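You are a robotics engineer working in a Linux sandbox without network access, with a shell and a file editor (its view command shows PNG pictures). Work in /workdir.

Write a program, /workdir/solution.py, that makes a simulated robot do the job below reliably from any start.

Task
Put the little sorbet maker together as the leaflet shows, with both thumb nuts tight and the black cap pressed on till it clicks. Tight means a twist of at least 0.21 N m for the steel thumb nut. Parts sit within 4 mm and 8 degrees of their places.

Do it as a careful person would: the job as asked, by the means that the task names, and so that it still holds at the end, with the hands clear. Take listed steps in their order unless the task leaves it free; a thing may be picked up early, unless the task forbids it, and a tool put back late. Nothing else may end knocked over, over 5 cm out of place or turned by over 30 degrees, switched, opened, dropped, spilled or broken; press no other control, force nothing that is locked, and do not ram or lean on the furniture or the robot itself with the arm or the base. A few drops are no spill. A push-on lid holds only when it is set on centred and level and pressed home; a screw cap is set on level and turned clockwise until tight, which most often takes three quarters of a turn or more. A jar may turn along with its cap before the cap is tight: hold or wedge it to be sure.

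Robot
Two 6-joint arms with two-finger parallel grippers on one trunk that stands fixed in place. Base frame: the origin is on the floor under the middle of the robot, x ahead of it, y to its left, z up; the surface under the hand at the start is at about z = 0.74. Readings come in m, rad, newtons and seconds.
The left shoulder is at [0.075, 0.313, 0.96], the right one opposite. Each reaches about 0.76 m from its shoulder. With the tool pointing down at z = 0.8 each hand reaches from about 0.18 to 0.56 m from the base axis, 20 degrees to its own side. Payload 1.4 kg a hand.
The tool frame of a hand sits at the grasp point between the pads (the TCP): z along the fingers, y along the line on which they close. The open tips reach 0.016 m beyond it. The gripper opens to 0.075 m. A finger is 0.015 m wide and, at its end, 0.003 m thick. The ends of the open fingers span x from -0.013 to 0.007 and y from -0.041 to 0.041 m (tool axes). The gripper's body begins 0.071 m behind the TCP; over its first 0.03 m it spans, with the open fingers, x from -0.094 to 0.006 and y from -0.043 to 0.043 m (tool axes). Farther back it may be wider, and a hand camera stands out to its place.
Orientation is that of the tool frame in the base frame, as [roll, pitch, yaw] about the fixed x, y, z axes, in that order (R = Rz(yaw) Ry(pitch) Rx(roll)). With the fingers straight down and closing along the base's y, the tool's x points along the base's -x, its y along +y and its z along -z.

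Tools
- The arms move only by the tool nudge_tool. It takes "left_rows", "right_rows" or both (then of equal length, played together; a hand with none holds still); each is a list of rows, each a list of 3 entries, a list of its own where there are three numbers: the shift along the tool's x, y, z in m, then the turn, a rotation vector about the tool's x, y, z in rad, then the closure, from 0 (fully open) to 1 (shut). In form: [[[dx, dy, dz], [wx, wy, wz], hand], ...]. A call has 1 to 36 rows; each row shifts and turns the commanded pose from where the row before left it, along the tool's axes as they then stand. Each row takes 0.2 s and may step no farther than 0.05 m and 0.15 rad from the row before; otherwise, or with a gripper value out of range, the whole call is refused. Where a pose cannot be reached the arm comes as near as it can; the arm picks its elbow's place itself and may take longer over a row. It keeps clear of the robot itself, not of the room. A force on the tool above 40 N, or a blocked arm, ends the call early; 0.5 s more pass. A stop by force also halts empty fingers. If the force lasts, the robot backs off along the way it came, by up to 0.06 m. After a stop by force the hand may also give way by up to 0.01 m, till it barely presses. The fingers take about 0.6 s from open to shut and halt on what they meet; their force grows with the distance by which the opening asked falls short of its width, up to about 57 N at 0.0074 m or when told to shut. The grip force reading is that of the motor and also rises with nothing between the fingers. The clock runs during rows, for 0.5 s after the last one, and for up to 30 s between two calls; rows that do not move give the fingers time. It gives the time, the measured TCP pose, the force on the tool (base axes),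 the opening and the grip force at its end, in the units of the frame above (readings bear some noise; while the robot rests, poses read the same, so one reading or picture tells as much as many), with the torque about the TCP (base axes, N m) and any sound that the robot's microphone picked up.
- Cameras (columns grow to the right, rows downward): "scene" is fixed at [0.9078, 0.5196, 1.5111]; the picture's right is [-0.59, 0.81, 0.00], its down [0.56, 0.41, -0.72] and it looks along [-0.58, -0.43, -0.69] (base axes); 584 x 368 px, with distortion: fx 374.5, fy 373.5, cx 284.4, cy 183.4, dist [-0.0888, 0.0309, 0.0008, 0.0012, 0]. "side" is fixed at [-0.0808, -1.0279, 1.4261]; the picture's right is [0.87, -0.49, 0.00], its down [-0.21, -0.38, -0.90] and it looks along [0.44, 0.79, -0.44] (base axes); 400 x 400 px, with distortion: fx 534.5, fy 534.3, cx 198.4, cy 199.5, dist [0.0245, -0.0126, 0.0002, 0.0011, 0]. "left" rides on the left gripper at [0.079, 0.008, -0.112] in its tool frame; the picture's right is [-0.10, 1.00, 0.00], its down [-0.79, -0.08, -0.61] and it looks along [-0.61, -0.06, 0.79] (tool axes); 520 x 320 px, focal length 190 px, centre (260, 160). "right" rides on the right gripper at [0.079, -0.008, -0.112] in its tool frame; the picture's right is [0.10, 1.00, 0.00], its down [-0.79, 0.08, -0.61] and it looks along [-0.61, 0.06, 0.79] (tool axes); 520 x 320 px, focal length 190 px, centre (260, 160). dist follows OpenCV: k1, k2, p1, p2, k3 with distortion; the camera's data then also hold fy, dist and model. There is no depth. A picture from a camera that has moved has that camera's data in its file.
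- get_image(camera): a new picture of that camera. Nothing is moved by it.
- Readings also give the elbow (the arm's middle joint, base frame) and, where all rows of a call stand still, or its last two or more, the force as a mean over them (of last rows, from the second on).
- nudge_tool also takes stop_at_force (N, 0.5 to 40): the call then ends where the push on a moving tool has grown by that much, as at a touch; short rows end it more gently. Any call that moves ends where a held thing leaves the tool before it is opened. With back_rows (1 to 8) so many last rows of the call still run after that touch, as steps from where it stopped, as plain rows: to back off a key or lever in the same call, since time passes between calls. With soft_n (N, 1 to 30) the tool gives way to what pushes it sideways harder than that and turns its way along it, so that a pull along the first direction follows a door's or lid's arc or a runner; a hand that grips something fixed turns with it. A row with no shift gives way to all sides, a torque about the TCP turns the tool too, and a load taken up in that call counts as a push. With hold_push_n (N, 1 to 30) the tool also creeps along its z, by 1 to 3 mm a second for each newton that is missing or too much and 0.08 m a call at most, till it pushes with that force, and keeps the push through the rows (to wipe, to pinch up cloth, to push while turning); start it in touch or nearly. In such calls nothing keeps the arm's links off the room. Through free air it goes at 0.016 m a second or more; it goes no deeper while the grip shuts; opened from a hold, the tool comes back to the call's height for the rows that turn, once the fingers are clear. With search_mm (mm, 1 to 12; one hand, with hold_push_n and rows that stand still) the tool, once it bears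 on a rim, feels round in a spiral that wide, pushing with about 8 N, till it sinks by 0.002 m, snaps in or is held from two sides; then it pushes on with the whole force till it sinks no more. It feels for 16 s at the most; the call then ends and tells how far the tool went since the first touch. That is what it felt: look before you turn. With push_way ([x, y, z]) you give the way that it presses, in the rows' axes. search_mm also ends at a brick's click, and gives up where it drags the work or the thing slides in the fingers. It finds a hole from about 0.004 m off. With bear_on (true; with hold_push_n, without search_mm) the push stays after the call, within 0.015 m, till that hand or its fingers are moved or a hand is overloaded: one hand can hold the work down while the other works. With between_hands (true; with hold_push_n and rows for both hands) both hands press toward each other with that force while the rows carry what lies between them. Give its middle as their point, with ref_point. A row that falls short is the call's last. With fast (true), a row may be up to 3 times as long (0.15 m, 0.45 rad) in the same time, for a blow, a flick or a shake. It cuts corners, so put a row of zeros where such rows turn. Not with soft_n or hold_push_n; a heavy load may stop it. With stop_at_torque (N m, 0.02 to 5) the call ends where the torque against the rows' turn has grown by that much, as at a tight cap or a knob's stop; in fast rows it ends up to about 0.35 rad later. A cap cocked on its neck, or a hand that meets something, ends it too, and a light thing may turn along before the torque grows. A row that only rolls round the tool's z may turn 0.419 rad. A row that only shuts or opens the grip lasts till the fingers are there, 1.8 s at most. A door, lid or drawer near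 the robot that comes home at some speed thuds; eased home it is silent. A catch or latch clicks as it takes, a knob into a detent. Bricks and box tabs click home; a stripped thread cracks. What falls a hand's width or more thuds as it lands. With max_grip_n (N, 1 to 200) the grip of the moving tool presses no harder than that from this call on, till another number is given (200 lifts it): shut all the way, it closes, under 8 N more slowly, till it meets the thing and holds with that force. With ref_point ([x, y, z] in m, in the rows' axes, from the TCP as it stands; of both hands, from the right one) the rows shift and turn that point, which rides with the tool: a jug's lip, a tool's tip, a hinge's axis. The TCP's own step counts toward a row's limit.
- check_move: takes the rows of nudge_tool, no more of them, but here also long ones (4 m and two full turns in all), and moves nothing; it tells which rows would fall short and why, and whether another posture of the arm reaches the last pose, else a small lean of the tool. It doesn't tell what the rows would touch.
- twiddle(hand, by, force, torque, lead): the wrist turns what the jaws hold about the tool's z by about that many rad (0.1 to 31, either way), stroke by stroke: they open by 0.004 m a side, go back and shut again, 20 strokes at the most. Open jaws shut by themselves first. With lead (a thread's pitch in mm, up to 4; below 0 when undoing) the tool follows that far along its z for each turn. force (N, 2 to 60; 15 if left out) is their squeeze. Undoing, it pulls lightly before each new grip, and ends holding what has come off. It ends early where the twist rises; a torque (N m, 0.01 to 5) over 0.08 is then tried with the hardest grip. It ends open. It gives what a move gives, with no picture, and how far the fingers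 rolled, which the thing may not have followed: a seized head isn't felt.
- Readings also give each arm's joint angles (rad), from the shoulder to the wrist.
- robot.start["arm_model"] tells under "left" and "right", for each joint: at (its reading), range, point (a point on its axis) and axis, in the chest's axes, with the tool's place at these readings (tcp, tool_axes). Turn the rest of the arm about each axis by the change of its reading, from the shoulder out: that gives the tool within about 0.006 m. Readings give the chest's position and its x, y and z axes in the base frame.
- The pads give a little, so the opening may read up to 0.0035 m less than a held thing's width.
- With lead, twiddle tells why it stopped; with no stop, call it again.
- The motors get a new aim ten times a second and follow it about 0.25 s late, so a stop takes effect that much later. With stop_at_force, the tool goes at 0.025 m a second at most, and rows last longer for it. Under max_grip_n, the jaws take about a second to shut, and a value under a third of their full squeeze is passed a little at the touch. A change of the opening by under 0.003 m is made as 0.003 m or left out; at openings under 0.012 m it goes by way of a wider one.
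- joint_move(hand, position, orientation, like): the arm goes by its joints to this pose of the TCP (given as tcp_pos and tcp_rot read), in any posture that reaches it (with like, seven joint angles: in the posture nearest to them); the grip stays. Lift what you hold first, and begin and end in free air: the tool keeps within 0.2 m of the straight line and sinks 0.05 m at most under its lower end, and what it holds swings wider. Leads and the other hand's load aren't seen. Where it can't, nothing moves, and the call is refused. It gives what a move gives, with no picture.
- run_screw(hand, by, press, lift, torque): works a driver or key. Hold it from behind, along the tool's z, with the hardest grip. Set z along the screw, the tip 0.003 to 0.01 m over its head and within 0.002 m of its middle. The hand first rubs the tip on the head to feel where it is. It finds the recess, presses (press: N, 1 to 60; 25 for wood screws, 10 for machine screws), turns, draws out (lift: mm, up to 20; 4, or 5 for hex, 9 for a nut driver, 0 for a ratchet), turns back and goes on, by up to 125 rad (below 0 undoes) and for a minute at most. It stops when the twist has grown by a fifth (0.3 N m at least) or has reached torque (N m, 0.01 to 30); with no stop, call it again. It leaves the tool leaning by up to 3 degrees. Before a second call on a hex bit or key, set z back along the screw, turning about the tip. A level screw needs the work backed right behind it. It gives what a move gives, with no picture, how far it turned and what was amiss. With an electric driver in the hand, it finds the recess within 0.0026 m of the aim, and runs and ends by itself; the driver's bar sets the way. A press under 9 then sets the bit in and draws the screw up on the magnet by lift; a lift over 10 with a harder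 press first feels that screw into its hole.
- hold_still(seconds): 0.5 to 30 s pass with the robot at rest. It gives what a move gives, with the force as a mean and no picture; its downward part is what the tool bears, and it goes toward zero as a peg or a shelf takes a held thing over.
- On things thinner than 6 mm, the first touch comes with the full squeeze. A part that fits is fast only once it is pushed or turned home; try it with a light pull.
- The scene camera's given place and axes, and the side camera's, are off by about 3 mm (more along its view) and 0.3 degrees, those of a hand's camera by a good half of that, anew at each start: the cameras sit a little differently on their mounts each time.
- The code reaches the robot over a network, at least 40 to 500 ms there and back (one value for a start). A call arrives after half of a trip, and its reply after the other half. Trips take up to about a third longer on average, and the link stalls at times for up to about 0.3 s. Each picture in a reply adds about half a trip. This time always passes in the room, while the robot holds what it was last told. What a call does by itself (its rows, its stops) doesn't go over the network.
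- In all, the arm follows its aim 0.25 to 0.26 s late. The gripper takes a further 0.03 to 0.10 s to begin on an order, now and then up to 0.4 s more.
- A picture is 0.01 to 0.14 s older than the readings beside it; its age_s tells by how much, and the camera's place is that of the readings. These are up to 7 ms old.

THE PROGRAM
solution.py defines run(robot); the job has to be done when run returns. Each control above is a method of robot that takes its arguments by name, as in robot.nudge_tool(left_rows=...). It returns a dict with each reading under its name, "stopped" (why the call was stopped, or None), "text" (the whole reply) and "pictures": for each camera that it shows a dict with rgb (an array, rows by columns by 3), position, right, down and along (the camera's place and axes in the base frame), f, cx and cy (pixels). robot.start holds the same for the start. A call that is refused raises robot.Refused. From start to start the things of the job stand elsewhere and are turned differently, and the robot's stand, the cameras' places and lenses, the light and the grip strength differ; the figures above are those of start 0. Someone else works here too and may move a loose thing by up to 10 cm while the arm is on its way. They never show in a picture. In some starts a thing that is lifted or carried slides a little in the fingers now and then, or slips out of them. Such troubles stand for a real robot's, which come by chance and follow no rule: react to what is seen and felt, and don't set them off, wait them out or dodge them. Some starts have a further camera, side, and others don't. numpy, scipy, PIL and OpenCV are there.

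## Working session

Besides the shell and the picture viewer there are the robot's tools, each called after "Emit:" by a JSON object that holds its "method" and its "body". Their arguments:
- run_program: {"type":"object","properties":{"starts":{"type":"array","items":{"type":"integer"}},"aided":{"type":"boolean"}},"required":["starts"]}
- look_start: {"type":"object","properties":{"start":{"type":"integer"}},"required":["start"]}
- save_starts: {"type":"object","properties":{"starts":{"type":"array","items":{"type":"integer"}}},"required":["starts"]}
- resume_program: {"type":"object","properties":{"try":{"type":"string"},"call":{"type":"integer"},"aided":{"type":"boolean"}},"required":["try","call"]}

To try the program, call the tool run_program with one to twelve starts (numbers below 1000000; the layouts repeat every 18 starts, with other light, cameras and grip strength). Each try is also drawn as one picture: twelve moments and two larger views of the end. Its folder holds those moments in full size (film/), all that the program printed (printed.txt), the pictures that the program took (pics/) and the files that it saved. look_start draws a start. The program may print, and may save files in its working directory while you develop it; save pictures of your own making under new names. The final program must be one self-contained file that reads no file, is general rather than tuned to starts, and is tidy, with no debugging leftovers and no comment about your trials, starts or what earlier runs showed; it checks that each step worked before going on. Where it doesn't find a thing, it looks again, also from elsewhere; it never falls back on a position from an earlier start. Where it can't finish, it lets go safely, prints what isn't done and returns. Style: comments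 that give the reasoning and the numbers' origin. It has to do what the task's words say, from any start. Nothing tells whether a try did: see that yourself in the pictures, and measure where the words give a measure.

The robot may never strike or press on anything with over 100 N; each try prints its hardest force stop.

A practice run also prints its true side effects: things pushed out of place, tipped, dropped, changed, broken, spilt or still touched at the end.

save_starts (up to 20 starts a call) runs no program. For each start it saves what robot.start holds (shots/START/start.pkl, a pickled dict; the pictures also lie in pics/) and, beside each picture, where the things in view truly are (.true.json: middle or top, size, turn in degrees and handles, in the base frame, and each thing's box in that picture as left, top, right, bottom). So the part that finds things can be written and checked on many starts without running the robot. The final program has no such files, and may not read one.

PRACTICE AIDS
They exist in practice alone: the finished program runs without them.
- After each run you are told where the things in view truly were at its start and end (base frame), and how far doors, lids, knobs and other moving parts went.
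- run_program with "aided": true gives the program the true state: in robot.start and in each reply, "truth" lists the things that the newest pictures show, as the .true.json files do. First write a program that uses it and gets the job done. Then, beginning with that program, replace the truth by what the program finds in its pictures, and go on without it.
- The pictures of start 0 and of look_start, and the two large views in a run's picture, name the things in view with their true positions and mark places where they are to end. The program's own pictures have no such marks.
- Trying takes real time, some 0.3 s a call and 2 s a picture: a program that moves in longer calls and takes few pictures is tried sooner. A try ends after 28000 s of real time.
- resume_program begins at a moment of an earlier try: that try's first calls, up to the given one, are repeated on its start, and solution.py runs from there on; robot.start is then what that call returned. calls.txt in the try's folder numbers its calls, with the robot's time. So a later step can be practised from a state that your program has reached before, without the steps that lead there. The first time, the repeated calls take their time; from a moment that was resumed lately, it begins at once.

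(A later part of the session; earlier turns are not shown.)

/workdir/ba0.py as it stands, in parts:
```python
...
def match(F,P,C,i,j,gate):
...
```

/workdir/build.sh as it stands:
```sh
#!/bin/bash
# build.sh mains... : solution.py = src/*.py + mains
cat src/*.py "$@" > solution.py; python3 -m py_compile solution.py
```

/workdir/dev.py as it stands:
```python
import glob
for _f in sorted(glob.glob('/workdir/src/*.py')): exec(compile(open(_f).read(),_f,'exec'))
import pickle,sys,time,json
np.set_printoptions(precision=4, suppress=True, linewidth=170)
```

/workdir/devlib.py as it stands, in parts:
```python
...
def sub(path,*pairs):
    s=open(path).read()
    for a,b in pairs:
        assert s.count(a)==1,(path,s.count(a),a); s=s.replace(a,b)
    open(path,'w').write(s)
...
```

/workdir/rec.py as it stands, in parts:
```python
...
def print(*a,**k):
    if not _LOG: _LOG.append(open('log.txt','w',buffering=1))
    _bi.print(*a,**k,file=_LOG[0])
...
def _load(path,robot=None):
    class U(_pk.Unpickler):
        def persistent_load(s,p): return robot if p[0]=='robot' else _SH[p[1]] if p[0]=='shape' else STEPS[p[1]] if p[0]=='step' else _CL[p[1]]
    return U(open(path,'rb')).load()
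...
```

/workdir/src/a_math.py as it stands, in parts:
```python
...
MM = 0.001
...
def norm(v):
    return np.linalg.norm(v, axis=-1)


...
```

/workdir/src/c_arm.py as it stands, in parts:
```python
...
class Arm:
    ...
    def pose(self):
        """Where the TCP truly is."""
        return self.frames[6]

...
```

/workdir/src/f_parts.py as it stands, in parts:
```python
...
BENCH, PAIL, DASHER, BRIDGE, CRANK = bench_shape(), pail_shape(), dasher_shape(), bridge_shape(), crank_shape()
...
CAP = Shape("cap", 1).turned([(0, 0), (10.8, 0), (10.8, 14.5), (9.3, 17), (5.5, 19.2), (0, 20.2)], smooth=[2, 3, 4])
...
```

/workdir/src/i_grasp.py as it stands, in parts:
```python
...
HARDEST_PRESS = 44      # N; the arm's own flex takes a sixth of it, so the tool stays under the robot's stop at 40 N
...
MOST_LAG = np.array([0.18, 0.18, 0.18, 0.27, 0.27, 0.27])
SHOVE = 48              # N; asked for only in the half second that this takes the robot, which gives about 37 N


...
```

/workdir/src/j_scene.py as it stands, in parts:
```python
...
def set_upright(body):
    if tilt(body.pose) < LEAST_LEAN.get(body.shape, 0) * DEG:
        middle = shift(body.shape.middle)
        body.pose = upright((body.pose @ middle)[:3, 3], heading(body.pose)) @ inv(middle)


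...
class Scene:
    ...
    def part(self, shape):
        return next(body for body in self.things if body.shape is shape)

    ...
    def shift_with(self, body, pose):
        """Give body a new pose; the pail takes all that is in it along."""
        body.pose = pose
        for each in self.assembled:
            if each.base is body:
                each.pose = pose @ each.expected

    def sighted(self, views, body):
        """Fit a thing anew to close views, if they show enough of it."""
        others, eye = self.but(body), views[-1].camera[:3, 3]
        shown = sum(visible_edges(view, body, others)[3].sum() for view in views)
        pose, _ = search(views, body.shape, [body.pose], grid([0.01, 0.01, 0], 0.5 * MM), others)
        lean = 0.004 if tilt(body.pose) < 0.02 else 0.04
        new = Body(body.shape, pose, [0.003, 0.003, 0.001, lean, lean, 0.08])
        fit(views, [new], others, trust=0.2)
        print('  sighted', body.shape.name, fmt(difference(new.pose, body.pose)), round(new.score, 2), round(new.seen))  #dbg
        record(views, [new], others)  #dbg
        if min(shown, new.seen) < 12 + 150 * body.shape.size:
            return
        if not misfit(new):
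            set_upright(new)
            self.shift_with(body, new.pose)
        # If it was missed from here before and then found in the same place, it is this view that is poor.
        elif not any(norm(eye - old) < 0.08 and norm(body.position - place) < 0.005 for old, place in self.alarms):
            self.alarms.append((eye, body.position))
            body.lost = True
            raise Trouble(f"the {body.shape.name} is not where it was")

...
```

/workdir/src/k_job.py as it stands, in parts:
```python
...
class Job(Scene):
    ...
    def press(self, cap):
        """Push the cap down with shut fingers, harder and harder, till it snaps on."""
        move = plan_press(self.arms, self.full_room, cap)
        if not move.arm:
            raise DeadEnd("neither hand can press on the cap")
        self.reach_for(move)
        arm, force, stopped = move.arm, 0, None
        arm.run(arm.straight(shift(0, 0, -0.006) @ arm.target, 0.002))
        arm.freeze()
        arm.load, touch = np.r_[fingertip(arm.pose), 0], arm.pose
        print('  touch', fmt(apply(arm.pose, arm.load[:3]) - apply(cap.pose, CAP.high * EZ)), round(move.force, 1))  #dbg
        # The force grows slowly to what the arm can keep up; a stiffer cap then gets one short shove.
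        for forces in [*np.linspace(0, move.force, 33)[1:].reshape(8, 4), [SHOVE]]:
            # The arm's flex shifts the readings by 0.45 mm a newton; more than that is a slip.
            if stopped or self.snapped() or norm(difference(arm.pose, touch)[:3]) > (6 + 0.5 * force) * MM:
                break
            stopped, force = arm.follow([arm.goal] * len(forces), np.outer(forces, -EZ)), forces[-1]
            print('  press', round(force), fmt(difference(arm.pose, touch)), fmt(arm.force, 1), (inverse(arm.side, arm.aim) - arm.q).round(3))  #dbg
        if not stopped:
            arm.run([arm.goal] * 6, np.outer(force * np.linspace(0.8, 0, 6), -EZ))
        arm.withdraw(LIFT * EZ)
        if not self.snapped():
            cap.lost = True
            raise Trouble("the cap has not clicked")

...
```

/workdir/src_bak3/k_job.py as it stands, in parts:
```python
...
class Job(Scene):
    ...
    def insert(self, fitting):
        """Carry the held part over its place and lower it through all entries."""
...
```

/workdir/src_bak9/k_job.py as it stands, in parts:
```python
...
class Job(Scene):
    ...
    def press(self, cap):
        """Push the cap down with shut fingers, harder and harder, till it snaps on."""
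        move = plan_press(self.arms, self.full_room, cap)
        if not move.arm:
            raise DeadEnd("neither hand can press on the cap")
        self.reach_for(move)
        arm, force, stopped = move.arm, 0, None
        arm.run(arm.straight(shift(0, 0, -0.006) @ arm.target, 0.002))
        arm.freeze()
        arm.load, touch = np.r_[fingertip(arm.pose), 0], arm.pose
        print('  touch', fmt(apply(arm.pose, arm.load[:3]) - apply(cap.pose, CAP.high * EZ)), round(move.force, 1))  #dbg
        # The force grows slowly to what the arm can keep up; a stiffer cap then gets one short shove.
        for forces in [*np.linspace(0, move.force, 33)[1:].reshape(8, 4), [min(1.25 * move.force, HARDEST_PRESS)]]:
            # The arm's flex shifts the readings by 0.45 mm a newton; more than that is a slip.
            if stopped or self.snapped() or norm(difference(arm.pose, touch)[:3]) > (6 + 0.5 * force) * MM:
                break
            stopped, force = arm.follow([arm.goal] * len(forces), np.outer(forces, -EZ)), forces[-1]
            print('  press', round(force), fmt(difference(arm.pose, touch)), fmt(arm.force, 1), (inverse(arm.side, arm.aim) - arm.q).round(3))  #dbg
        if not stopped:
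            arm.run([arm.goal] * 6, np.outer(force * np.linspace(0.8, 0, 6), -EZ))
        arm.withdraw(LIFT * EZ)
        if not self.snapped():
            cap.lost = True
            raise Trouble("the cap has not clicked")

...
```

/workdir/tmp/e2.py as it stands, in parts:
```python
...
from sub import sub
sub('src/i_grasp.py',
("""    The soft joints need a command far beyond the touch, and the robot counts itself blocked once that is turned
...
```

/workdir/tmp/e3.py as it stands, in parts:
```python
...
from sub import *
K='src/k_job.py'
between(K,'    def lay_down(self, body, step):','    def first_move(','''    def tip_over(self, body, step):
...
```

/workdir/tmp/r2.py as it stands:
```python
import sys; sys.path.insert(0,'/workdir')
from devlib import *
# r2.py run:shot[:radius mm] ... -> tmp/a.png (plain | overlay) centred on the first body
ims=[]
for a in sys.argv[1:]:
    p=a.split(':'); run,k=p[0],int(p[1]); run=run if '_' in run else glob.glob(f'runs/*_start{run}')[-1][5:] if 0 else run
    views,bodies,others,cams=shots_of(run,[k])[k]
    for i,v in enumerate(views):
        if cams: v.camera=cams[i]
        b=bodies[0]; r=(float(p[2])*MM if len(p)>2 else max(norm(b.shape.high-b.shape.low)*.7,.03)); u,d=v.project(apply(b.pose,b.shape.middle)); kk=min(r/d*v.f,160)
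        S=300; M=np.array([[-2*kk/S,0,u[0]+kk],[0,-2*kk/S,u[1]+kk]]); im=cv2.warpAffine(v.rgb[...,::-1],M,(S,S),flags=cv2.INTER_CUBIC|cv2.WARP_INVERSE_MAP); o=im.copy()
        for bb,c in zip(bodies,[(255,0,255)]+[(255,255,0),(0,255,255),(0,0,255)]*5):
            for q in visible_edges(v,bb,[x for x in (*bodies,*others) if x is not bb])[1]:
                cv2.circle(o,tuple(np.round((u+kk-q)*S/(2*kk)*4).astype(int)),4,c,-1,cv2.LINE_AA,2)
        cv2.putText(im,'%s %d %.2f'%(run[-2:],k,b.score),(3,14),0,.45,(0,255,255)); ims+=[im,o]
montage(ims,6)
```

```bash
cd /workdir; W=200 ./L 038_start137 "checkpoint 6crank" 200 | grep -v "None \['stops so far: [0-9]'\]" | head -90; grep -n "Trouble\|^crank\|^cap\|set down" runs/038_start137/log.txt | cut -c1-120
```

```text
== checkpoint 6crank call 470 t 1266.7 real 104
cap left 3.3 width 22.0 pitch 24 24 sweep 0 t 1266.7
   arrive [-0.4 0.7 -1.2 1.5 -1 1.3] [0.6 2.3 4.5 -6.9 1.9 -0.5] [1 -2.2 -0.5 -2.5 1.9 1]
  at pick [-0.4 -0.7 -0.1] [0.4 0.7 0.1 0.2 -2.5 3.9]
  closed [0.5 -0.7 -0.9 -1 1.9 4.2] 0.0203 51.0
  lifted [1 0.3 0.2 0.4 -4.4 2.4] 0.0203 [-0.3 0.2 -2.3]
  observer options 60 [ 0.17 -0.17  0.62  0.05  0.81 -1.24] [-39.5 -289.2 95.5] 2.2
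   arrive [0.9 0.1 -2.2 8.5 4.1 0] [-0.3 13.5 -15.6 10.4 4.1 1.5] [1 -2.2 -0 -2 1.7 0.4]
    trim [[0.6 0.6]] [1.8]
    trim [[0.9 1.2]] [3.8]
    trim [[1.2 1]] [2.9]
    trim [[1.8 -1.4]] [1.8]
    trim [[0.2 -0.5]] [4.4]
    trim [[1 -0.2]] [4.5]
    trim [[-0.6 1.1]] [4.6]
    trim [[-0.2 0.5]] [5.4]
    trim [[0.7 -0.4]] [6]
  dip crank 30.0 [[-0.7 1.2 -0.7]] [-2.3 0.9 0.4]
  rubbed [-2.1 0.4 -6.7 8.1 16.2 -1]
  sink crank 30.0 -8.4
  seat [0.3 0 0 -3.4 -2.3 -2.3] [5.5 -4.2 4.6]
  tug [3.7 -1.2] 1.4
  seat [0.8 -0.3 -0.1 -1.5 -3.3 -0.3] [3.9 -6.1 4.1]
  adopt? [-1.2 0.1 -0.2 3.2 -1 -0.3]
cap left 6.7 width 0.0 pitch 32 False sweep 0 t 1357.4
   arrive [-0.3 0.6 -2.9 5.1 10.3 -0.9] [1.5 7.9 -4.4 7 -3.7 1.4] [1.5 -2.8 1.1 -1.8 -0.6 -0.4]
   arrive [-0.2 -0.1 -1.8 3.8 5.7 -0.7] [-0.2 7 -6.2 5.9 -1.1 0.3] [1.3 -3.6 1.6 -2.5 -0.2 -0.6]
  at pick [0.5 0.3 1.8] [-0.2 -1.1 1.4 -3.2 -1.1 1.1]
  touch [-0.3 -0.2 0.4] 30.6
  press 4 [-3.5 1.9 -3 8.3 17.4 2.1] [-0.4 -0.1 2.5] [ 0.001  0.017  0.012  0.007 -0.012  0.003]
  press 8 [-3.9 2.1 -4.3 6.8 22.5 -1.7] [1.8 -1.5 6.8] [-0.     0.04   0.022  0.034 -0.021 -0.   ]
  press 11 [-6.6 2 -6.5 8.5 36.4 -4.7] [-0.7 0.7 8.2] [ 0.     0.06   0.035  0.05  -0.028  0.001]
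  press 15 [-8.5 2.3 -8.5 14 45.9 -6.6] [-1 1.6 12.5] [ 0.002  0.078  0.051  0.065 -0.042  0.002]
  press 19 [-9.2 2.7 -9.7 12.1 49.7 -8.9] [1.8 -1.7 17.1] [ 0.     0.105  0.055  0.095 -0.052 -0.001]
  press 23 [-10.8 2.7 -12.3 18.5 56.2 -8.9] [-0.4 0.6 19.7] [ 0.002  0.124  0.067  0.115 -0.069  0.001]
  press 27 [-11.8 4.1 -15.1 26.3 67.2 -9.3] [-3.4 3.2 21.2] [ 0.001  0.14   0.084  0.13  -0.082  0.001]
Trouble: the cap has not clicked t 1398.0
  locate cap 0.02 [74.9 69.6 -181.1 -336.1 2165.4 1899.8] 97 0.38681204938469743
  locate cap 0.13 [-245.5 117.5 -191.7 715.3 871.7 1073.2] 61 0.39942993565334944
  locate cap 0.2 [6 -2 -0.5 -101.5 3.2 -2.7] 6 0.7795977340247159
  adopt? [-3 -0.1 -0.9 0 0 -3]
cap left 6.9 width 0.0 pitch 32 False sweep 0 t 1564.5
   arrive [1.6 -0.2 -3.7 3 5.2 6.5] [1 8.9 -1.1 -4.1 2 -5.6] [1.4 0.3 -1.7 -2.3 -0.8 0.4]
   arrive [0.1 -0.4 -0.7 3.2 2.8 0.1] [-1.1 6.6 -9.6 6.7 1.6 -0.7] [1.3 -0.6 -1.6 -1.8 -0.9 1]
  at pick [0.6 1.3 1.8] [-0.7 -0.7 1.1 2.8 0.4 -4]
  touch [-0.4 -0.8 -0.3] 30.5
  press 4 [-0.5 0.4 -1.1 3.7 3 2.2] [0.7 -1 3] [0.002 0.021 0.012 0.022 0.011 0.003]
  press 8 [-0.6 0.7 -2.3 4.3 4.8 1.1] [3.1 -2.2 8.8] [0.001 0.042 0.024 0.048 0.028 0.001]
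  press 11 [-0.8 1.3 -3.5 9.9 7.4 0.8] [0.9 -0.8 10.9] [ 0.001  0.062  0.04   0.069  0.039 -0.   ]
  press 15 [-2.4 1.7 -5.2 15.8 15 0.4] [-5.4 1.9 10.9] [0.002 0.081 0.056 0.087 0.053 0.   ]
   >> 1601.7 None ['heard: snap'] ['heard']
  press 19 [-2.6 1.6 -5.9 16.4 16.8 -0.7] [-1.9 -0.6 15.5] [ 0.002  0.103  0.071  0.112  0.067 -0.   ]
  crank off 0.0
== checkpoint 7cap call 598 t 1610.5 real 676
== end t 1619.5 calls 602 real 688 cpu 43 rss 197
1:crank left 6.3 width 22.0 pitch 33 42 sweep 0 t 1209.0
71:cap left 3.3 width 22.0 pitch 24 24 sweep 0 t 1266.7
131:cap left 6.7 width 0.0 pitch 32 False sweep 0 t 1357.4
146:Trouble: the cap has not clicked t 1398.0
151:cap left 6.9 width 0.0 pitch 32 False sweep 0 t 1564.5
```

```bash
cd /workdir && cat > tmp/y4.py <<'E'
import glob,re,numpy as np
for f in sorted(glob.glob('runs/03[3-9]_start*/log.txt')+glob.glob('runs/04?_start*/log.txt')):
    raw=[l for l in open(f,errors='ignore') if ' T ' not in l and ('>>' not in l or 'snap' in l)]
    L=[re.sub(r'^\[\d+\]','',l) for l in raw]
    for i,l in enumerate(L):
        if l.startswith('  touch'):
            k=max(j for j in range(i) if L[j].startswith('cap '))
            print(f[5:-8],L[k].strip()[:44],'|',l.strip())
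            for j in range(k,i):
                if 'sighted' in L[j]: print('     ',re.match(r'(\[\d+\])?',raw[j+1])[0],L[j].strip())
            out=[]; j=i+1
            while j<len(L) and (L[j].startswith('  press') or 'snap' in L[j]):
                m=re.match(r'  press (\d+) \[(\S+), (\S+), (\S+),',L[j]); out.append('%s:(%s %s %s)'%m.groups() if m else 'SNAP'); j+=1
            print('      ',' '.join(out))
E
python3 tmp/y4.py | cut -c1-230
```

```text
033_start120 cap left 27.2 width 0.0 pitch 28 False sweep | touch [1.3, 0.4, 0.7] 29.3
      [11] sighted pail [1.2, 0.4, 0.0, 0.8, 1.3, 1.4] 0.61 271
      [12] sighted pail [0.3, -0.3, 0.2, -0.5, 0.0, 11.9] 0.73 137
      [13] sighted cap [0.5, 0.1, 0.2, 0.0, -0.0, -0.0] 0.65 55
       4:(-0.1 0.0 -0.7) 7:(-0.1 -0.1 -1.2) 11:(0.2 0.2 -2.1) 15:(0.6 -0.3 -3.1) 18:(1.3 -0.4 -4.5) 22:(1.0 -0.6 -5.1) 26:(0.6 -1.2 -5.9) 29:(0.0 -0.5 -12.6) 38:(-0.1 -0.6 0.1)
033_start120 cap left 27.9 width 0.0 pitch 28 False sweep | touch [0.5, 0.7, 0.2] 29.2
       sighted pail [0.2, 0.5, -0.1, -1.1, 1.6, -27.9] 0.61 289
      [19] sighted pail [0.2, 0.1, 0.2, -0.9, 0.1, 0.0] 0.73 139
       sighted cap [0.6, -0.2, 0.4, -0.1, -0.0, 0.0] 0.63 54
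       4:(-0.7 -0.2 -0.2) 7:(-2.1 0.7 -1.5) 11:(-2.9 0.1 -2.5) 15:(-3.4 1.4 -3.4) 18:(-4.4 1.1 -4.4) SNAP 22:(-4.9 2.2 -6.0)
034_start120 cap left 26.5 width 0.0 pitch 32 False sweep | touch [-0.0, 0.8, 0.5] 29.4
      [11] sighted pail [0.4, 1.4, 1.3, -1.8, 3.7, 8.1] 0.61 428
      [12] sighted pail [0.1, -0.7, -0.4, 0.8, 0.3, -13.9] 0.74 149
      [13] sighted cap [0.7, 0.4, 0.2, 0.0, -0.1, 0.0] 0.62 51
       4:(-1.0 -0.7 -1.3) 7:(-1.3 1.4 -2.2) 11:(-2.2 1.2 -2.7) 15:(-3.3 1.1 -4.2) 18:(-3.2 2.2 -5.3) SNAP 22:(-3.9 2.3 -6.7)
035_start120 cap left 27.6 width 0.0 pitch 28 False sweep | touch [-1.0, 0.4, 0.9] 29.3
      [11] sighted pail [1.2, 0.2, -0.3, -0.3, 0.9, -14.9] 0.66 287
      [12] sighted pail [-0.6, 0.0, 0.2, -0.8, 0.1, 0.0] 0.73 140
      [13] sighted cap [1.4, -0.3, 0.1, -0.1, -0.0, -0.0] 0.61 53
       4:(-1.4 -0.1 -0.6) 7:(-2.0 1.1 -1.7) 11:(-3.4 1.5 -2.8) 15:(-4.0 1.1 -3.8) 18:(-5.0 1.9 -4.8) SNAP 22:(-6.1 2.6 -8.1)
036_start126 cap right 3.5 width 0.0 pitch 20 False sweep | touch [-0.6, -0.0, 0.0] 34.9
      [92] sighted pail [-0.1, 0.8, 0.4, -2.5, 2.0, -5.1] 0.7 406
      [93] sighted pail [0.0, -0.3, 0.2, -0.8, -0.8, 0.8] 0.67 223
      [94] sighted cap [-0.0, -0.1, 0.1, 0.0, 0.0, -0.0] 0.7 53
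       4:(0.6 -0.9 -0.9) 9:(-0.2 -0.8 -1.8) 13:(-0.8 -0.5 -2.4) 17:(-1.2 -0.7 -3.3) 22:(-2.3 -1.9 -5.0) SNAP 26:(-3.4 -2.5 -7.8)
036_start127 cap right 7.8 width 0.0 pitch 32 False sweep | touch [-0.9, 0.1, 0.2] 29.9
      [96] sighted pail [-0.2, 0.5, 0.6, -0.2, 4.3, 2.9] 0.71 372
      [97] sighted pail [-0.2, -0.1, 0.1, -0.3, 0.1, 0.0] 0.84 127
      [98] sighted cap [0.1, -0.1, 0.4, 0.1, -0.1, 0.0] 0.71 54
       4:(-0.0 -0.6 -0.8) 7:(-1.2 0.6 -1.8) 11:(-2.0 0.1 -3.6) 15:(-4.7 0.5 -5.1) SNAP 19:(-4.2 0.5 -6.3)
036_start128 cap left 5.8 width 0.0 pitch 24 False sweep  | touch [-0.2, 0.8, 0.9] 31.3
      [101] sighted pail [0.6, 0.1, -0.7, -0.3, -2.4, -13.8] 0.68 301
      [102] sighted pail [-0.5, 0.2, -0.4, 0.1, -0.6, 1.9] 0.78 156
      [103] sighted cap [0.6, -0.0, 0.2, 0.0, -0.0, -0.0] 0.6 53
       4:(-1.2 -0.4 -1.1) 8:(-1.8 -0.6 -1.9) 12:(-2.4 0.4 -2.9) 16:(-2.7 0.3 -3.3) SNAP 20:(-3.9 1.0 -5.6)
036_start138 cap left 8.6 width 0.0 pitch 36 False sweep  | touch [-0.8, -0.0, 0.6] 29.5
      [95] sighted pail [-0.2, 1.7, -0.1, 1.4, 1.5, 1.9] 0.67 302
      [96] sighted pail [1.1, -0.1, -0.2, 0.3, -0.1, 5.5] 0.66 114
      [97] sighted cap [-0.5, 0.2, -0.3, -0.1, 0.1, -0.0] 0.69 55
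       4:(-0.2 1.0 -0.5) 7:(-0.4 1.9 -1.7) 11:(-1.7 4.0 -3.0) 15:(-2.2 4.8 -4.3) 18:(-4.0 5.0 -5.5) SNAP 22:(-4.2 5.5 -8.5)
036_start139 cap right 12.4 width 0.0 pitch 40 False swee | touch [-0.6, 0.4, 0.9] 28.2
      [91] sighted pail [1.4, 0.7, 0.5, -2.3, 0.7, -2.6] 0.64 232
      [92] sighted pail [0.2, -0.2, -0.3, -0.0, 0.7, 2.8] 0.53 90
      [93] sighted cap [1.0, 0.1, 0.4, 0.0, -0.1, 0.0] 0.67 58
       4:(-0.6 -1.0 -1.2) 7:(-2.1 -1.3 -2.6) 11:(-2.5 -1.7 -4.3) SNAP 14:(-4.0 -1.1 -6.6)
036_start141 cap left 9.1 width 0.0 pitch 36 False sweep  | touch [-0.8, -1.5, 1.1] 29.3
      [105] sighted pail [-1.0, -0.6, -0.5, 2.1, 2.3, 2.5] 0.7 238
      [106] sighted pail [0.9, 0.2, -0.1, -0.3, -0.1, -9.8] 0.86 134
      [107] sighted cap [0.1, -0.5, -0.2, 0.0, -0.0, 0.0] 0.65 56
       4:(-0.6 0.9 -0.8) 7:(-1.6 0.8 -2.2) 11:(-1.5 1.6 -3.2) SNAP 15:(-2.0 3.5 -5.2)
036_start143 cap left 5.8 width 0.0 pitch 24 False sweep  | touch [0.2, 0.9, 0.0] 31.2
      [108] sighted pail [0.0, -0.0, -0.1, 1.8, 1.6, 6.2] 0.7 343
      [109] sighted pail [-0.4, 0.2, -0.1, -0.1, -0.0, -4.9] 0.83 170
      [110] sighted cap [0.8, 0.3, 0.0, 0.0, 0.0, -0.0] 0.68 53
       4:(-1.8 -1.2 -0.9) 8:(-1.6 0.4 -2.0) 12:(-2.3 0.8 -3.1) 16:(-2.9 1.8 -4.0) SNAP 20:(-3.2 1.8 -5.8)
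037_start137 cap left 6.6 width 0.0 pitch 32 False sweep  | touch [0.2, 0.7, 1.2] 30.6
      [50] sighted pail [-0.3, 0.2, 0.2, 1.6, 3.1, 3.0] 0.59 415
      [51] sighted pail [-0.4, -0.6, -0.3, -0.3, -0.0, -7.0] 0.62 146
      [52] sighted cap [-3.6, -0.1, -0.5, 0.1, 0.1, 0.0] 0.5 56
       4:(-3.1 0.2 -2.4) 8:(-4.0 -0.7 -3.8) 11:(-5.3 -0.6 -5.2) 15:(-8.0 -0.9 -6.7) 19:(-9.5 -0.4 -8.2) 23:(-10.3 -0.8 -10.1) 27:(-11.2 -0.8 -12.2) 31:(-11.6 -1.0 -17.5) 38:(-3.8 -1.4 -2.0)
037_start137 cap left 6.4 width 0.0 pitch 28 False sweep  | touch [-1.5, -0.1, -0.2] 30.8
       sighted pail [-0.2, -0.0, -0.0, -1.3, 4.1, 4.2] 0.61 338
      [55] sighted pail [-0.1, 0.2, 0.4, 0.4, -0.1, -7.7] 0.74 152
       sighted cap [-0.6, -2.2, -0.5, -0.0, 0.0, -0.0] 0.5 56
       4:(-1.8 1.9 -2.0) 8:(-2.4 1.3 -2.8) 12:(-4.4 1.8 -4.4) 15:(-5.9 1.7 -5.9) 19:(-6.1 1.5 -7.0) 23:(-6.7 1.7 -8.4) 27:(-7.5 2.4 -11.3) 31:(-8.5 1.3 -16.0) 38:(-1.2 1.6 -1.3)
037_start137 cap left 6.6 width 0.0 pitch 32 False sweep  | touch [-0.8, -0.1, 0.8] 30.7
       sighted pail [0.6, -1.0, -1.0, 1.7, 3.5, 10.6] 0.59 389
      [85] sighted pail [0.4, 0.1, -0.3, -0.3, 0.1, -1.2] 0.67 144
       sighted cap [-3.7, -0.3, -0.6, 0.0, 0.0, 0.0] 0.44 56
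       4:(-0.2 1.7 -1.0) 8:(-2.8 0.9 -3.5) 12:(-3.6 0.9 -4.8) 15:(-5.2 1.0 -6.5) 19:(-6.4 1.6 -8.1) 23:(-7.4 1.3 -9.3) 27:(-8.3 1.7 -11.7) 31:(-9.0 1.1 -17.0) 38:(-1.2 1.7 -2.7) SNAP
038_start137 cap left 6.7 width 0.0 pitch 32 False sweep  | touch [-0.3, -0.2, 0.4] 30.6
      [26] sighted pail [0.4, 0.4, 0.1, 0.4, 2.8, 8.8] 0.62 400
      [27] sighted pail [-0.3, -0.2, -0.1, -0.4, -0.2, -4.1] 0.66 143
      [28] sighted cap [-4.3, 0.4, -0.4, 0.1, 0.1, 0.0] 0.44 56
       4:(-3.5 1.9 -3.0) 8:(-3.9 2.1 -4.3) 11:(-6.6 2.0 -6.5) 15:(-8.5 2.3 -8.5) 19:(-9.2 2.7 -9.7) 23:(-10.8 2.7 -12.3) 27:(-11.8 4.1 -15.1)
038_start137 cap left 6.9 width 0.0 pitch 32 False sweep  | touch [-0.4, -0.8, -0.3] 30.5
      [32] sighted pail [0.1, 0.3, -0.4, 2.1, 2.7, -8.9] 0.55 285
      [33] sighted pail [0.5, -0.1, 0.4, -0.3, 0.3, 6.2] 0.67 94
      [34] sighted cap [-1.2, 1.4, -0.5, 0.0, 0.0, -0.0] 0.6 56
       4:(-0.5 0.4 -1.1) 8:(-0.6 0.7 -2.3) 11:(-0.8 1.3 -3.5) 15:(-2.4 1.7 -5.2) SNAP 19:(-2.6 1.6 -5.9)
```

```bash
cd /workdir && python3 tmp/r2.py 038_start137:28:30 038_start137:34:30 037_start137:52:30 036_start128:103:30 036_start139:93:30 && echo ok
```

```text
ok
```

View /workdir/tmp/a.png

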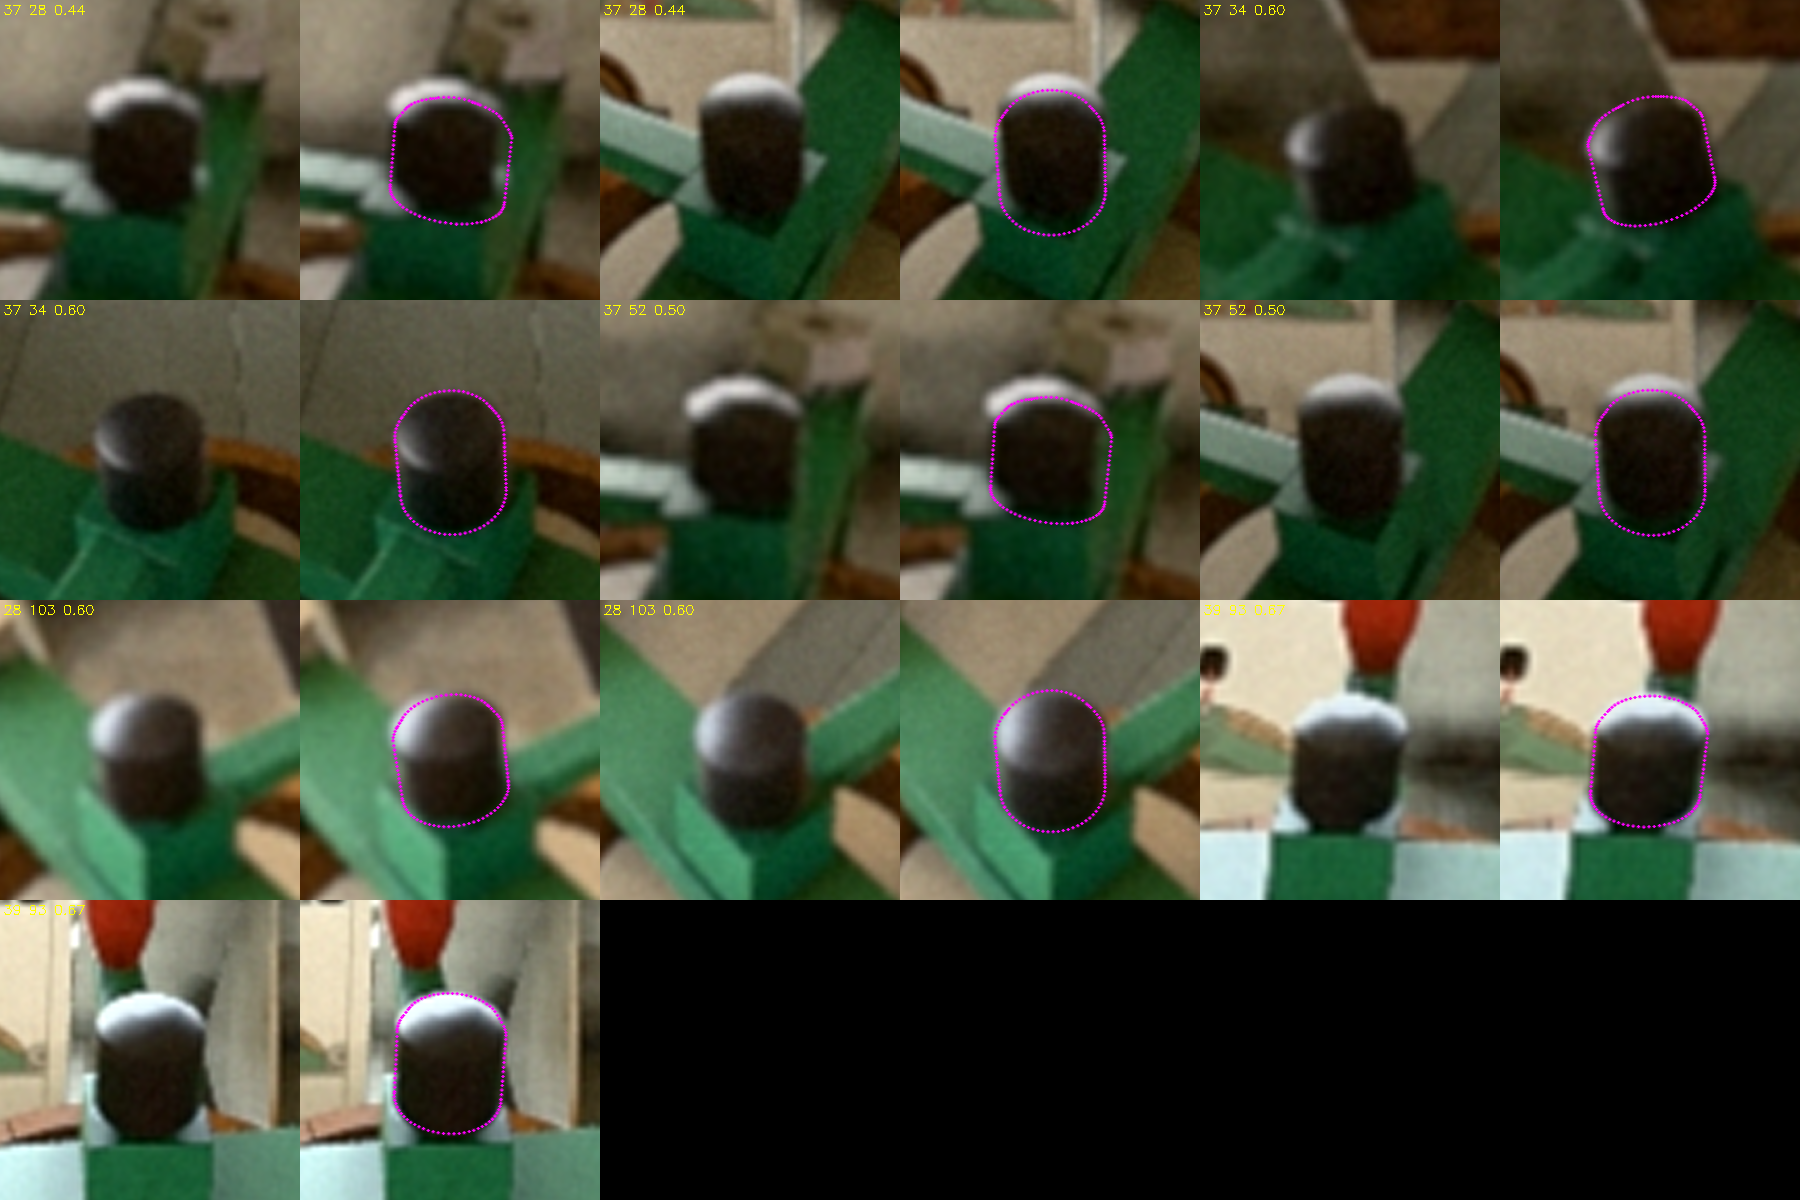

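```bash
cd /workdir && cat > tmp/y5.py <<'E'
import sys; sys.path.insert(0,'/workdir')
from devlib import *
import devlib,re,os
for d in sorted(glob.glob('runs/02[47]_start*')+glob.glob('runs/03[678]_start*')):
    f=d+'/state_7cap.pkl'
    if not os.path.exists(f): continue
    try: job=devlib._load(f) if hasattr(devlib,'_load') else load_state(f)
    except Exception as e: print(d,e); continue
    L=[re.sub(r'^\[\d+\]','',l) for l in open(d+'/log.txt',errors='ignore') if ' T ' not in l and '>>' not in l]
    k=[i for i,l in enumerate(L) if l.startswith('cap ') and 'width 0.0' in l][0]
    s=[l for l in L[k:] if 'sighted cap' in l][0]; sh=np.array(eval(s[s.index('['):s.index(']')+1]))[:3]
    ad=[l for l in L[:k] if 'adopt?' in l][-1]; ad=np.array(eval(ad[ad.index('['):]))[:2]
    R=job.part(PAIL).pose[:3,:3]; own=ad+(R.T@sh)[:2]
    print(d[5:],'dasher',(job.part(DASHER).expected[:2,3]/MM).round(1),'adopt',ad,'own',own.round(1),s.split()[-2],'| own-dasher',round(norm(own-job.part(DASHER).expected[:2,3]/MM),1),'own-adopt',round(norm(own-ad),1),'own',round(norm(own),1))
E
grep -n "^def " devlib.py; python3 tmp/y5.py 2>&1 | cut -c1-170
```

```text
3:def arms_of(st):
5:def load9(path):
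14:def calibrated(path,redo=False):
23:def truth(st):
27:def overlay(view,bodies,scale=4,box=None,others=(),draw=True,pad=10,size=None):
38:def montage(ims,cols,path='tmp/a.png'):
43:def crop(view,c,r,size=400):
47:def dimfit(views,maker,params,pose,free=None,reaches=(4,3,2,2,1.5,1.5,1,1,0.8,0.8,0.8),spread=None,others=(),sig=3.0,verbose=True):
85:def ortho(V,z,x0,x1,y0,y1,step=0.001,n=None):
92:def layout(s):
101:def middle(S): return (S.points.min(0)+S.points.max(0))/2 if S is not CAP else np.array([0,0,.01])
102:def sub(path,*pairs):
107:def survey_of(run,stage='cal'):
129:def save_stage(run,stage,S,V):
133:def tname(S): return [k for k in NAMES if NAMES[k] is S][0]
134:def miss(b,tr):
137:def pmap(f,xs):
141:def _dev_unpickle(path,robot=None):
146:def revive(v):
153:def _stream(path,cls=pickle.Unpickler):
160:def shots_of(run,which=None):
169:def log_of(run):
171:def state_of(run,tag,st=None):
173:def views_of(J,log,lo,hi):
runs/024_start72 name 'load_state' is not defined
runs/024_start79 name 'load_state' is not defined
runs/024_start81 name 'load_state' is not defined
runs/024_start85 name 'load_state' is not defined
runs/024_start87 name 'load_state' is not defined
runs/024_start88 name 'load_state' is not defined
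runs/024_start89 name 'load_state' is not defined
runs/027_start118 name 'load_state' is not defined
runs/027_start119 name 'load_state' is not defined
runs/027_start120 name 'load_state' is not defined
runs/027_start121 name 'load_state' is not defined
runs/027_start122 name 'load_state' is not defined
runs/027_start123 name 'load_state' is not defined
runs/027_start124 name 'load_state' is not defined
runs/027_start125 name 'load_state' is not defined
runs/036_start126 name 'load_state' is not defined
runs/036_start127 name 'load_state' is not defined
runs/036_start128 name 'load_state' is not defined
runs/036_start138 name 'load_state' is not defined
runs/036_start139 name 'load_state' is not defined
runs/036_start141 name 'load_state' is not defined
runs/036_start143 name 'load_state' is not defined
runs/037_start137 name 'load_state' is not defined
runs/038_start137 name 'load_state' is not defined
```

```bash
cd /workdir && sed -i 's/try: job=.*/try: job=state_of(d[5:],"7cap")/' tmp/y5.py && python3 tmp/y5.py 2>&1 | cut -c1-170
```

```text
024_start72 dasher [-2.4 -1.1] adopt [-2.1  1. ] own [-2.1  0.7] 0.64 | own-dasher 1.8 own-adopt 0.3 own 2.2
024_start79 dasher [ 0.1 -0.1] adopt [ 0.  -1.1] own [ 0.4 -1.5] 0.62 | own-dasher 1.4 own-adopt 0.6 own 1.5
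024_start81 dasher [-0.8 -0.5] adopt [-2.8  0. ] own [-3.  -0.7] 0.65 | own-dasher 2.2 own-adopt 0.7 own 3.0
024_start85 dasher [ 0.8 -0. ] adopt [-0.9 -0.8] own [-0.9 -2.3] 0.61 | own-dasher 2.8 own-adopt 1.5 own 2.5
024_start87 dasher [-0.9 -1.5] adopt [-0.8 -2.2] own [-1.2 -2. ] 0.67 | own-dasher 0.6 own-adopt 0.4 own 2.3
024_start88 dasher [-1.  -1.8] adopt [ 0.2 -1.5] own [ 0.4 -2.6] 0.65 | own-dasher 1.5 own-adopt 1.1 own 2.6
024_start89 dasher [-0.4  0.1] adopt [-1.6 -0.9] own [-1.7 -0.9] 0.73 | own-dasher 1.7 own-adopt 0.1 own 1.9
027_start118 dasher [-0.7 -1.6] adopt [ 0.4 -1.7] own [ 1.  -2.8] 0.61 | own-dasher 2.1 own-adopt 1.3 own 3.0
027_start119 dasher [-2.4 -1.4] adopt [-0.7 -0. ] own [-0.7 -0.1] 0.69 | own-dasher 2.1 own-adopt 0.1 own 0.7
027_start120 dasher [-1.6  0.7] adopt [-0.1  0.9] own [-0.8  1.1] 0.64 | own-dasher 0.8 own-adopt 0.8 own 1.4
027_start121 dasher [-1.   0.7] adopt [-1.1 -1.4] own [-1.7 -1.4] 0.71 | own-dasher 2.2 own-adopt 0.6 own 2.2
027_start122 dasher [-0.  -1.3] adopt [-1.2 -1.2] own [-1.3 -1.4] 0.66 | own-dasher 1.3 own-adopt 0.2 own 1.9
027_start123 dasher [ 0.1 -1.8] adopt [ 2.3 -1.6] own [ 2.3 -1.7] 0.69 | own-dasher 2.2 own-adopt 0.1 own 2.9
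027_start124 dasher [ 0.6 -1.3] adopt [-0.3 -1.9] own [-0.3 -2. ] 0.7 | own-dasher 1.1 own-adopt 0.1 own 2.0
027_start125 dasher [-0.1 -1.6] adopt [-0.1 -1.3] own [-0.3 -1.4] 0.68 | own-dasher 0.2 own-adopt 0.2 own 1.4
036_start126 dasher [-1.9  0.2] adopt [-0.2  1.2] own [-0.2  1.3] 0.7 | own-dasher 2.0 own-adopt 0.1 own 1.3
036_start127 dasher [0.6 1.2] adopt [-0.7  0.1] own [-0.8  0.2] 0.71 | own-dasher 1.7 own-adopt 0.1 own 0.8
036_start128 dasher [-1.1  0.2] adopt [-1.6  0.2] own [-2.2  0. ] 0.6 | own-dasher 1.1 own-adopt 0.6 own 2.2
036_start138 dasher [-0.6  0.5] adopt [-0.5  0.6] own [0.  0.5] 0.69 | own-dasher 0.6 own-adopt 0.5 own 0.5
036_start139 dasher [ 0.1 -1.2] adopt [-0.3 -1.3] own [-0.3 -2.3] 0.67 | own-dasher 1.2 own-adopt 1.0 own 2.3
036_start141 dasher [-1.4 -1.9] adopt [ 1.3 -2.3] own [ 0.8 -2.5] 0.65 | own-dasher 2.3 own-adopt 0.5 own 2.6
036_start143 dasher [-0.1 -1.5] adopt [ 0.5 -0.9] own [ 0.9 -1.7] 0.68 | own-dasher 1.0 own-adopt 0.9 own 1.9
037_start137 dasher [-1.1 -1.5] adopt [-1.  -1.3] own [2.2 0.4] 0.5 | own-dasher 3.8 own-adopt 3.6 own 2.2
038_start137 dasher [-0.4 -1.1] adopt [-1.2  0.1] own [2.8 1.7] 0.44 | own-dasher 4.2 own-adopt 4.3 own 3.3
```

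```bash
cd /workdir && python3 - <<'E'
from sub import sub
sub('src/i_grasp.py',("SHOVE = 48              # N; asked for only in the half second that this takes the robot, which gives about 37 N\n",""))
sub('src/k_job.py',("[SHOVE]]:","[min(1.25 * move.force, HARDEST_PRESS)]]:"))
sub('src/j_scene.py',("""            set_upright(new)
            self.shift_with(body, new.pose)
        # If it was missed""","""            set_upright(new)
            # Glare on the cap's dome can pass for its outline, 4 mm off; on its pin it is known better than that.
            if not (body.shape is CAP and body.base and new.score < 0.55):
                self.shift_with(body, new.pose)
        # If it was missed"""))
E
./build.sh rec.py && diff <(cat src_bak9/*.py) <(cat src/*.py) | head -120; python3 mock.py 11 2>&1 | tail -3 | cut -c1-200
```

```text
1631a1632,1636
> def misfit(body):
>     """Whether no more of a body's edges were found than fit by chance: few of a large one's, more of a small one's."""
>     return body.score < (0.33 if body.shape in TALL else 0.42)
> 
> 
1685a1691
>         self.alarms = []            # for each time that a thing was missed: the camera's place and the thing's
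1793c1799,1800
<         others = self.but(body)
---
>         others, eye = self.but(body), views[-1].camera[:3, 3]
>         shown = sum(visible_edges(view, body, others)[3].sum() for view in views)
1800,1804c1807,1809
<         if new.seen > 12 + 150 * body.shape.size:
<             # Few of a large thing's edges fit by chance; of a small one's, up to 40 per cent do.
<             if new.score < (0.33 if body.shape in TALL else 0.42):
<                 body.lost = True
<                 raise Trouble(f"the {body.shape.name} is not where it was")
---
>         if min(shown, new.seen) < 12 + 150 * body.shape.size:
>             return
>         if not misfit(new):
1806c1811,1818
<             self.shift_with(body, new.pose)
---
>             # Glare on the cap's dome can pass for its outline, 4 mm off; on its pin it is known better than that.
>             if not (body.shape is CAP and body.base and new.score < 0.55):
>                 self.shift_with(body, new.pose)
>         # If it was missed from here before and then found in the same place, it is this view that is poor.
>         elif not any(norm(eye - old) < 0.08 and norm(body.position - place) < 0.005 for old, place in self.alarms):
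>             self.alarms.append((eye, body.position))
>             body.lost = True
>             raise Trouble(f"the {body.shape.name} is not where it was")
2068c2080,2082
<         return self.above(PAIL, height) < 0.0035
---
>         # The hand's readings may be off by up to 5 mm; a part that is farther from its seat has gone down beside it.
>         beside = norm(difference(self.arm.pose @ self.arm.grip, self.at(PAIL, height))[:2]) > self.step.play + 0.006
>         return self.above(PAIL, height) < 0.0035 and not beside
2353c2367,2374
<                 break
---
>                 return
>         if body.seen > 40 and misfit(body):
>             # It has swung far round; a rough pose is enough to set it down by and take it anew.
>             others, turns = self.but(body), spin(1, np.arange(-75, 76, 3) * DEG)
>             shifts = grid(0.2 * body.shape.size * (EX + EZ), MM) @ tool[:3, :3].T
>             swung = reconsider(views, body, search(views, body.shape, tool @ turns @ arm.grip, shifts, others)[0][None], others)
>             arm.grip = arm.first_grip = arm.grip if swung is None else inv(tool) @ swung
>             raise Trouble(f"the {body.shape.name} has slid too far in the fingers")
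2579,2581c2600,2602
<         """A move that puts the held part on the table: standing, or else as it lay before."""
<         moves = (self.move_held(arm, poses, LIFT)
<                  for lean in (standing(arm.held.shape), self.taken) for poses in self.spots(arm.held, lean, 30))
---
>         """A move that puts the held part on the table: standing, or else as it lay before, or else as it hangs."""
>         leans = standing(arm.held.shape), self.taken, arm.pose @ arm.grip
>         moves = (self.move_held(arm, poses, LIFT) for lean in leans for poses in self.spots(arm.held, lean, 30))
11 can 37 | dasher 83 | lid 131 | bridge 185 | nut 434 | nut 727 | crank 770 | cap 870 calls 333 rows 3342 pics 79 cpu 49
```

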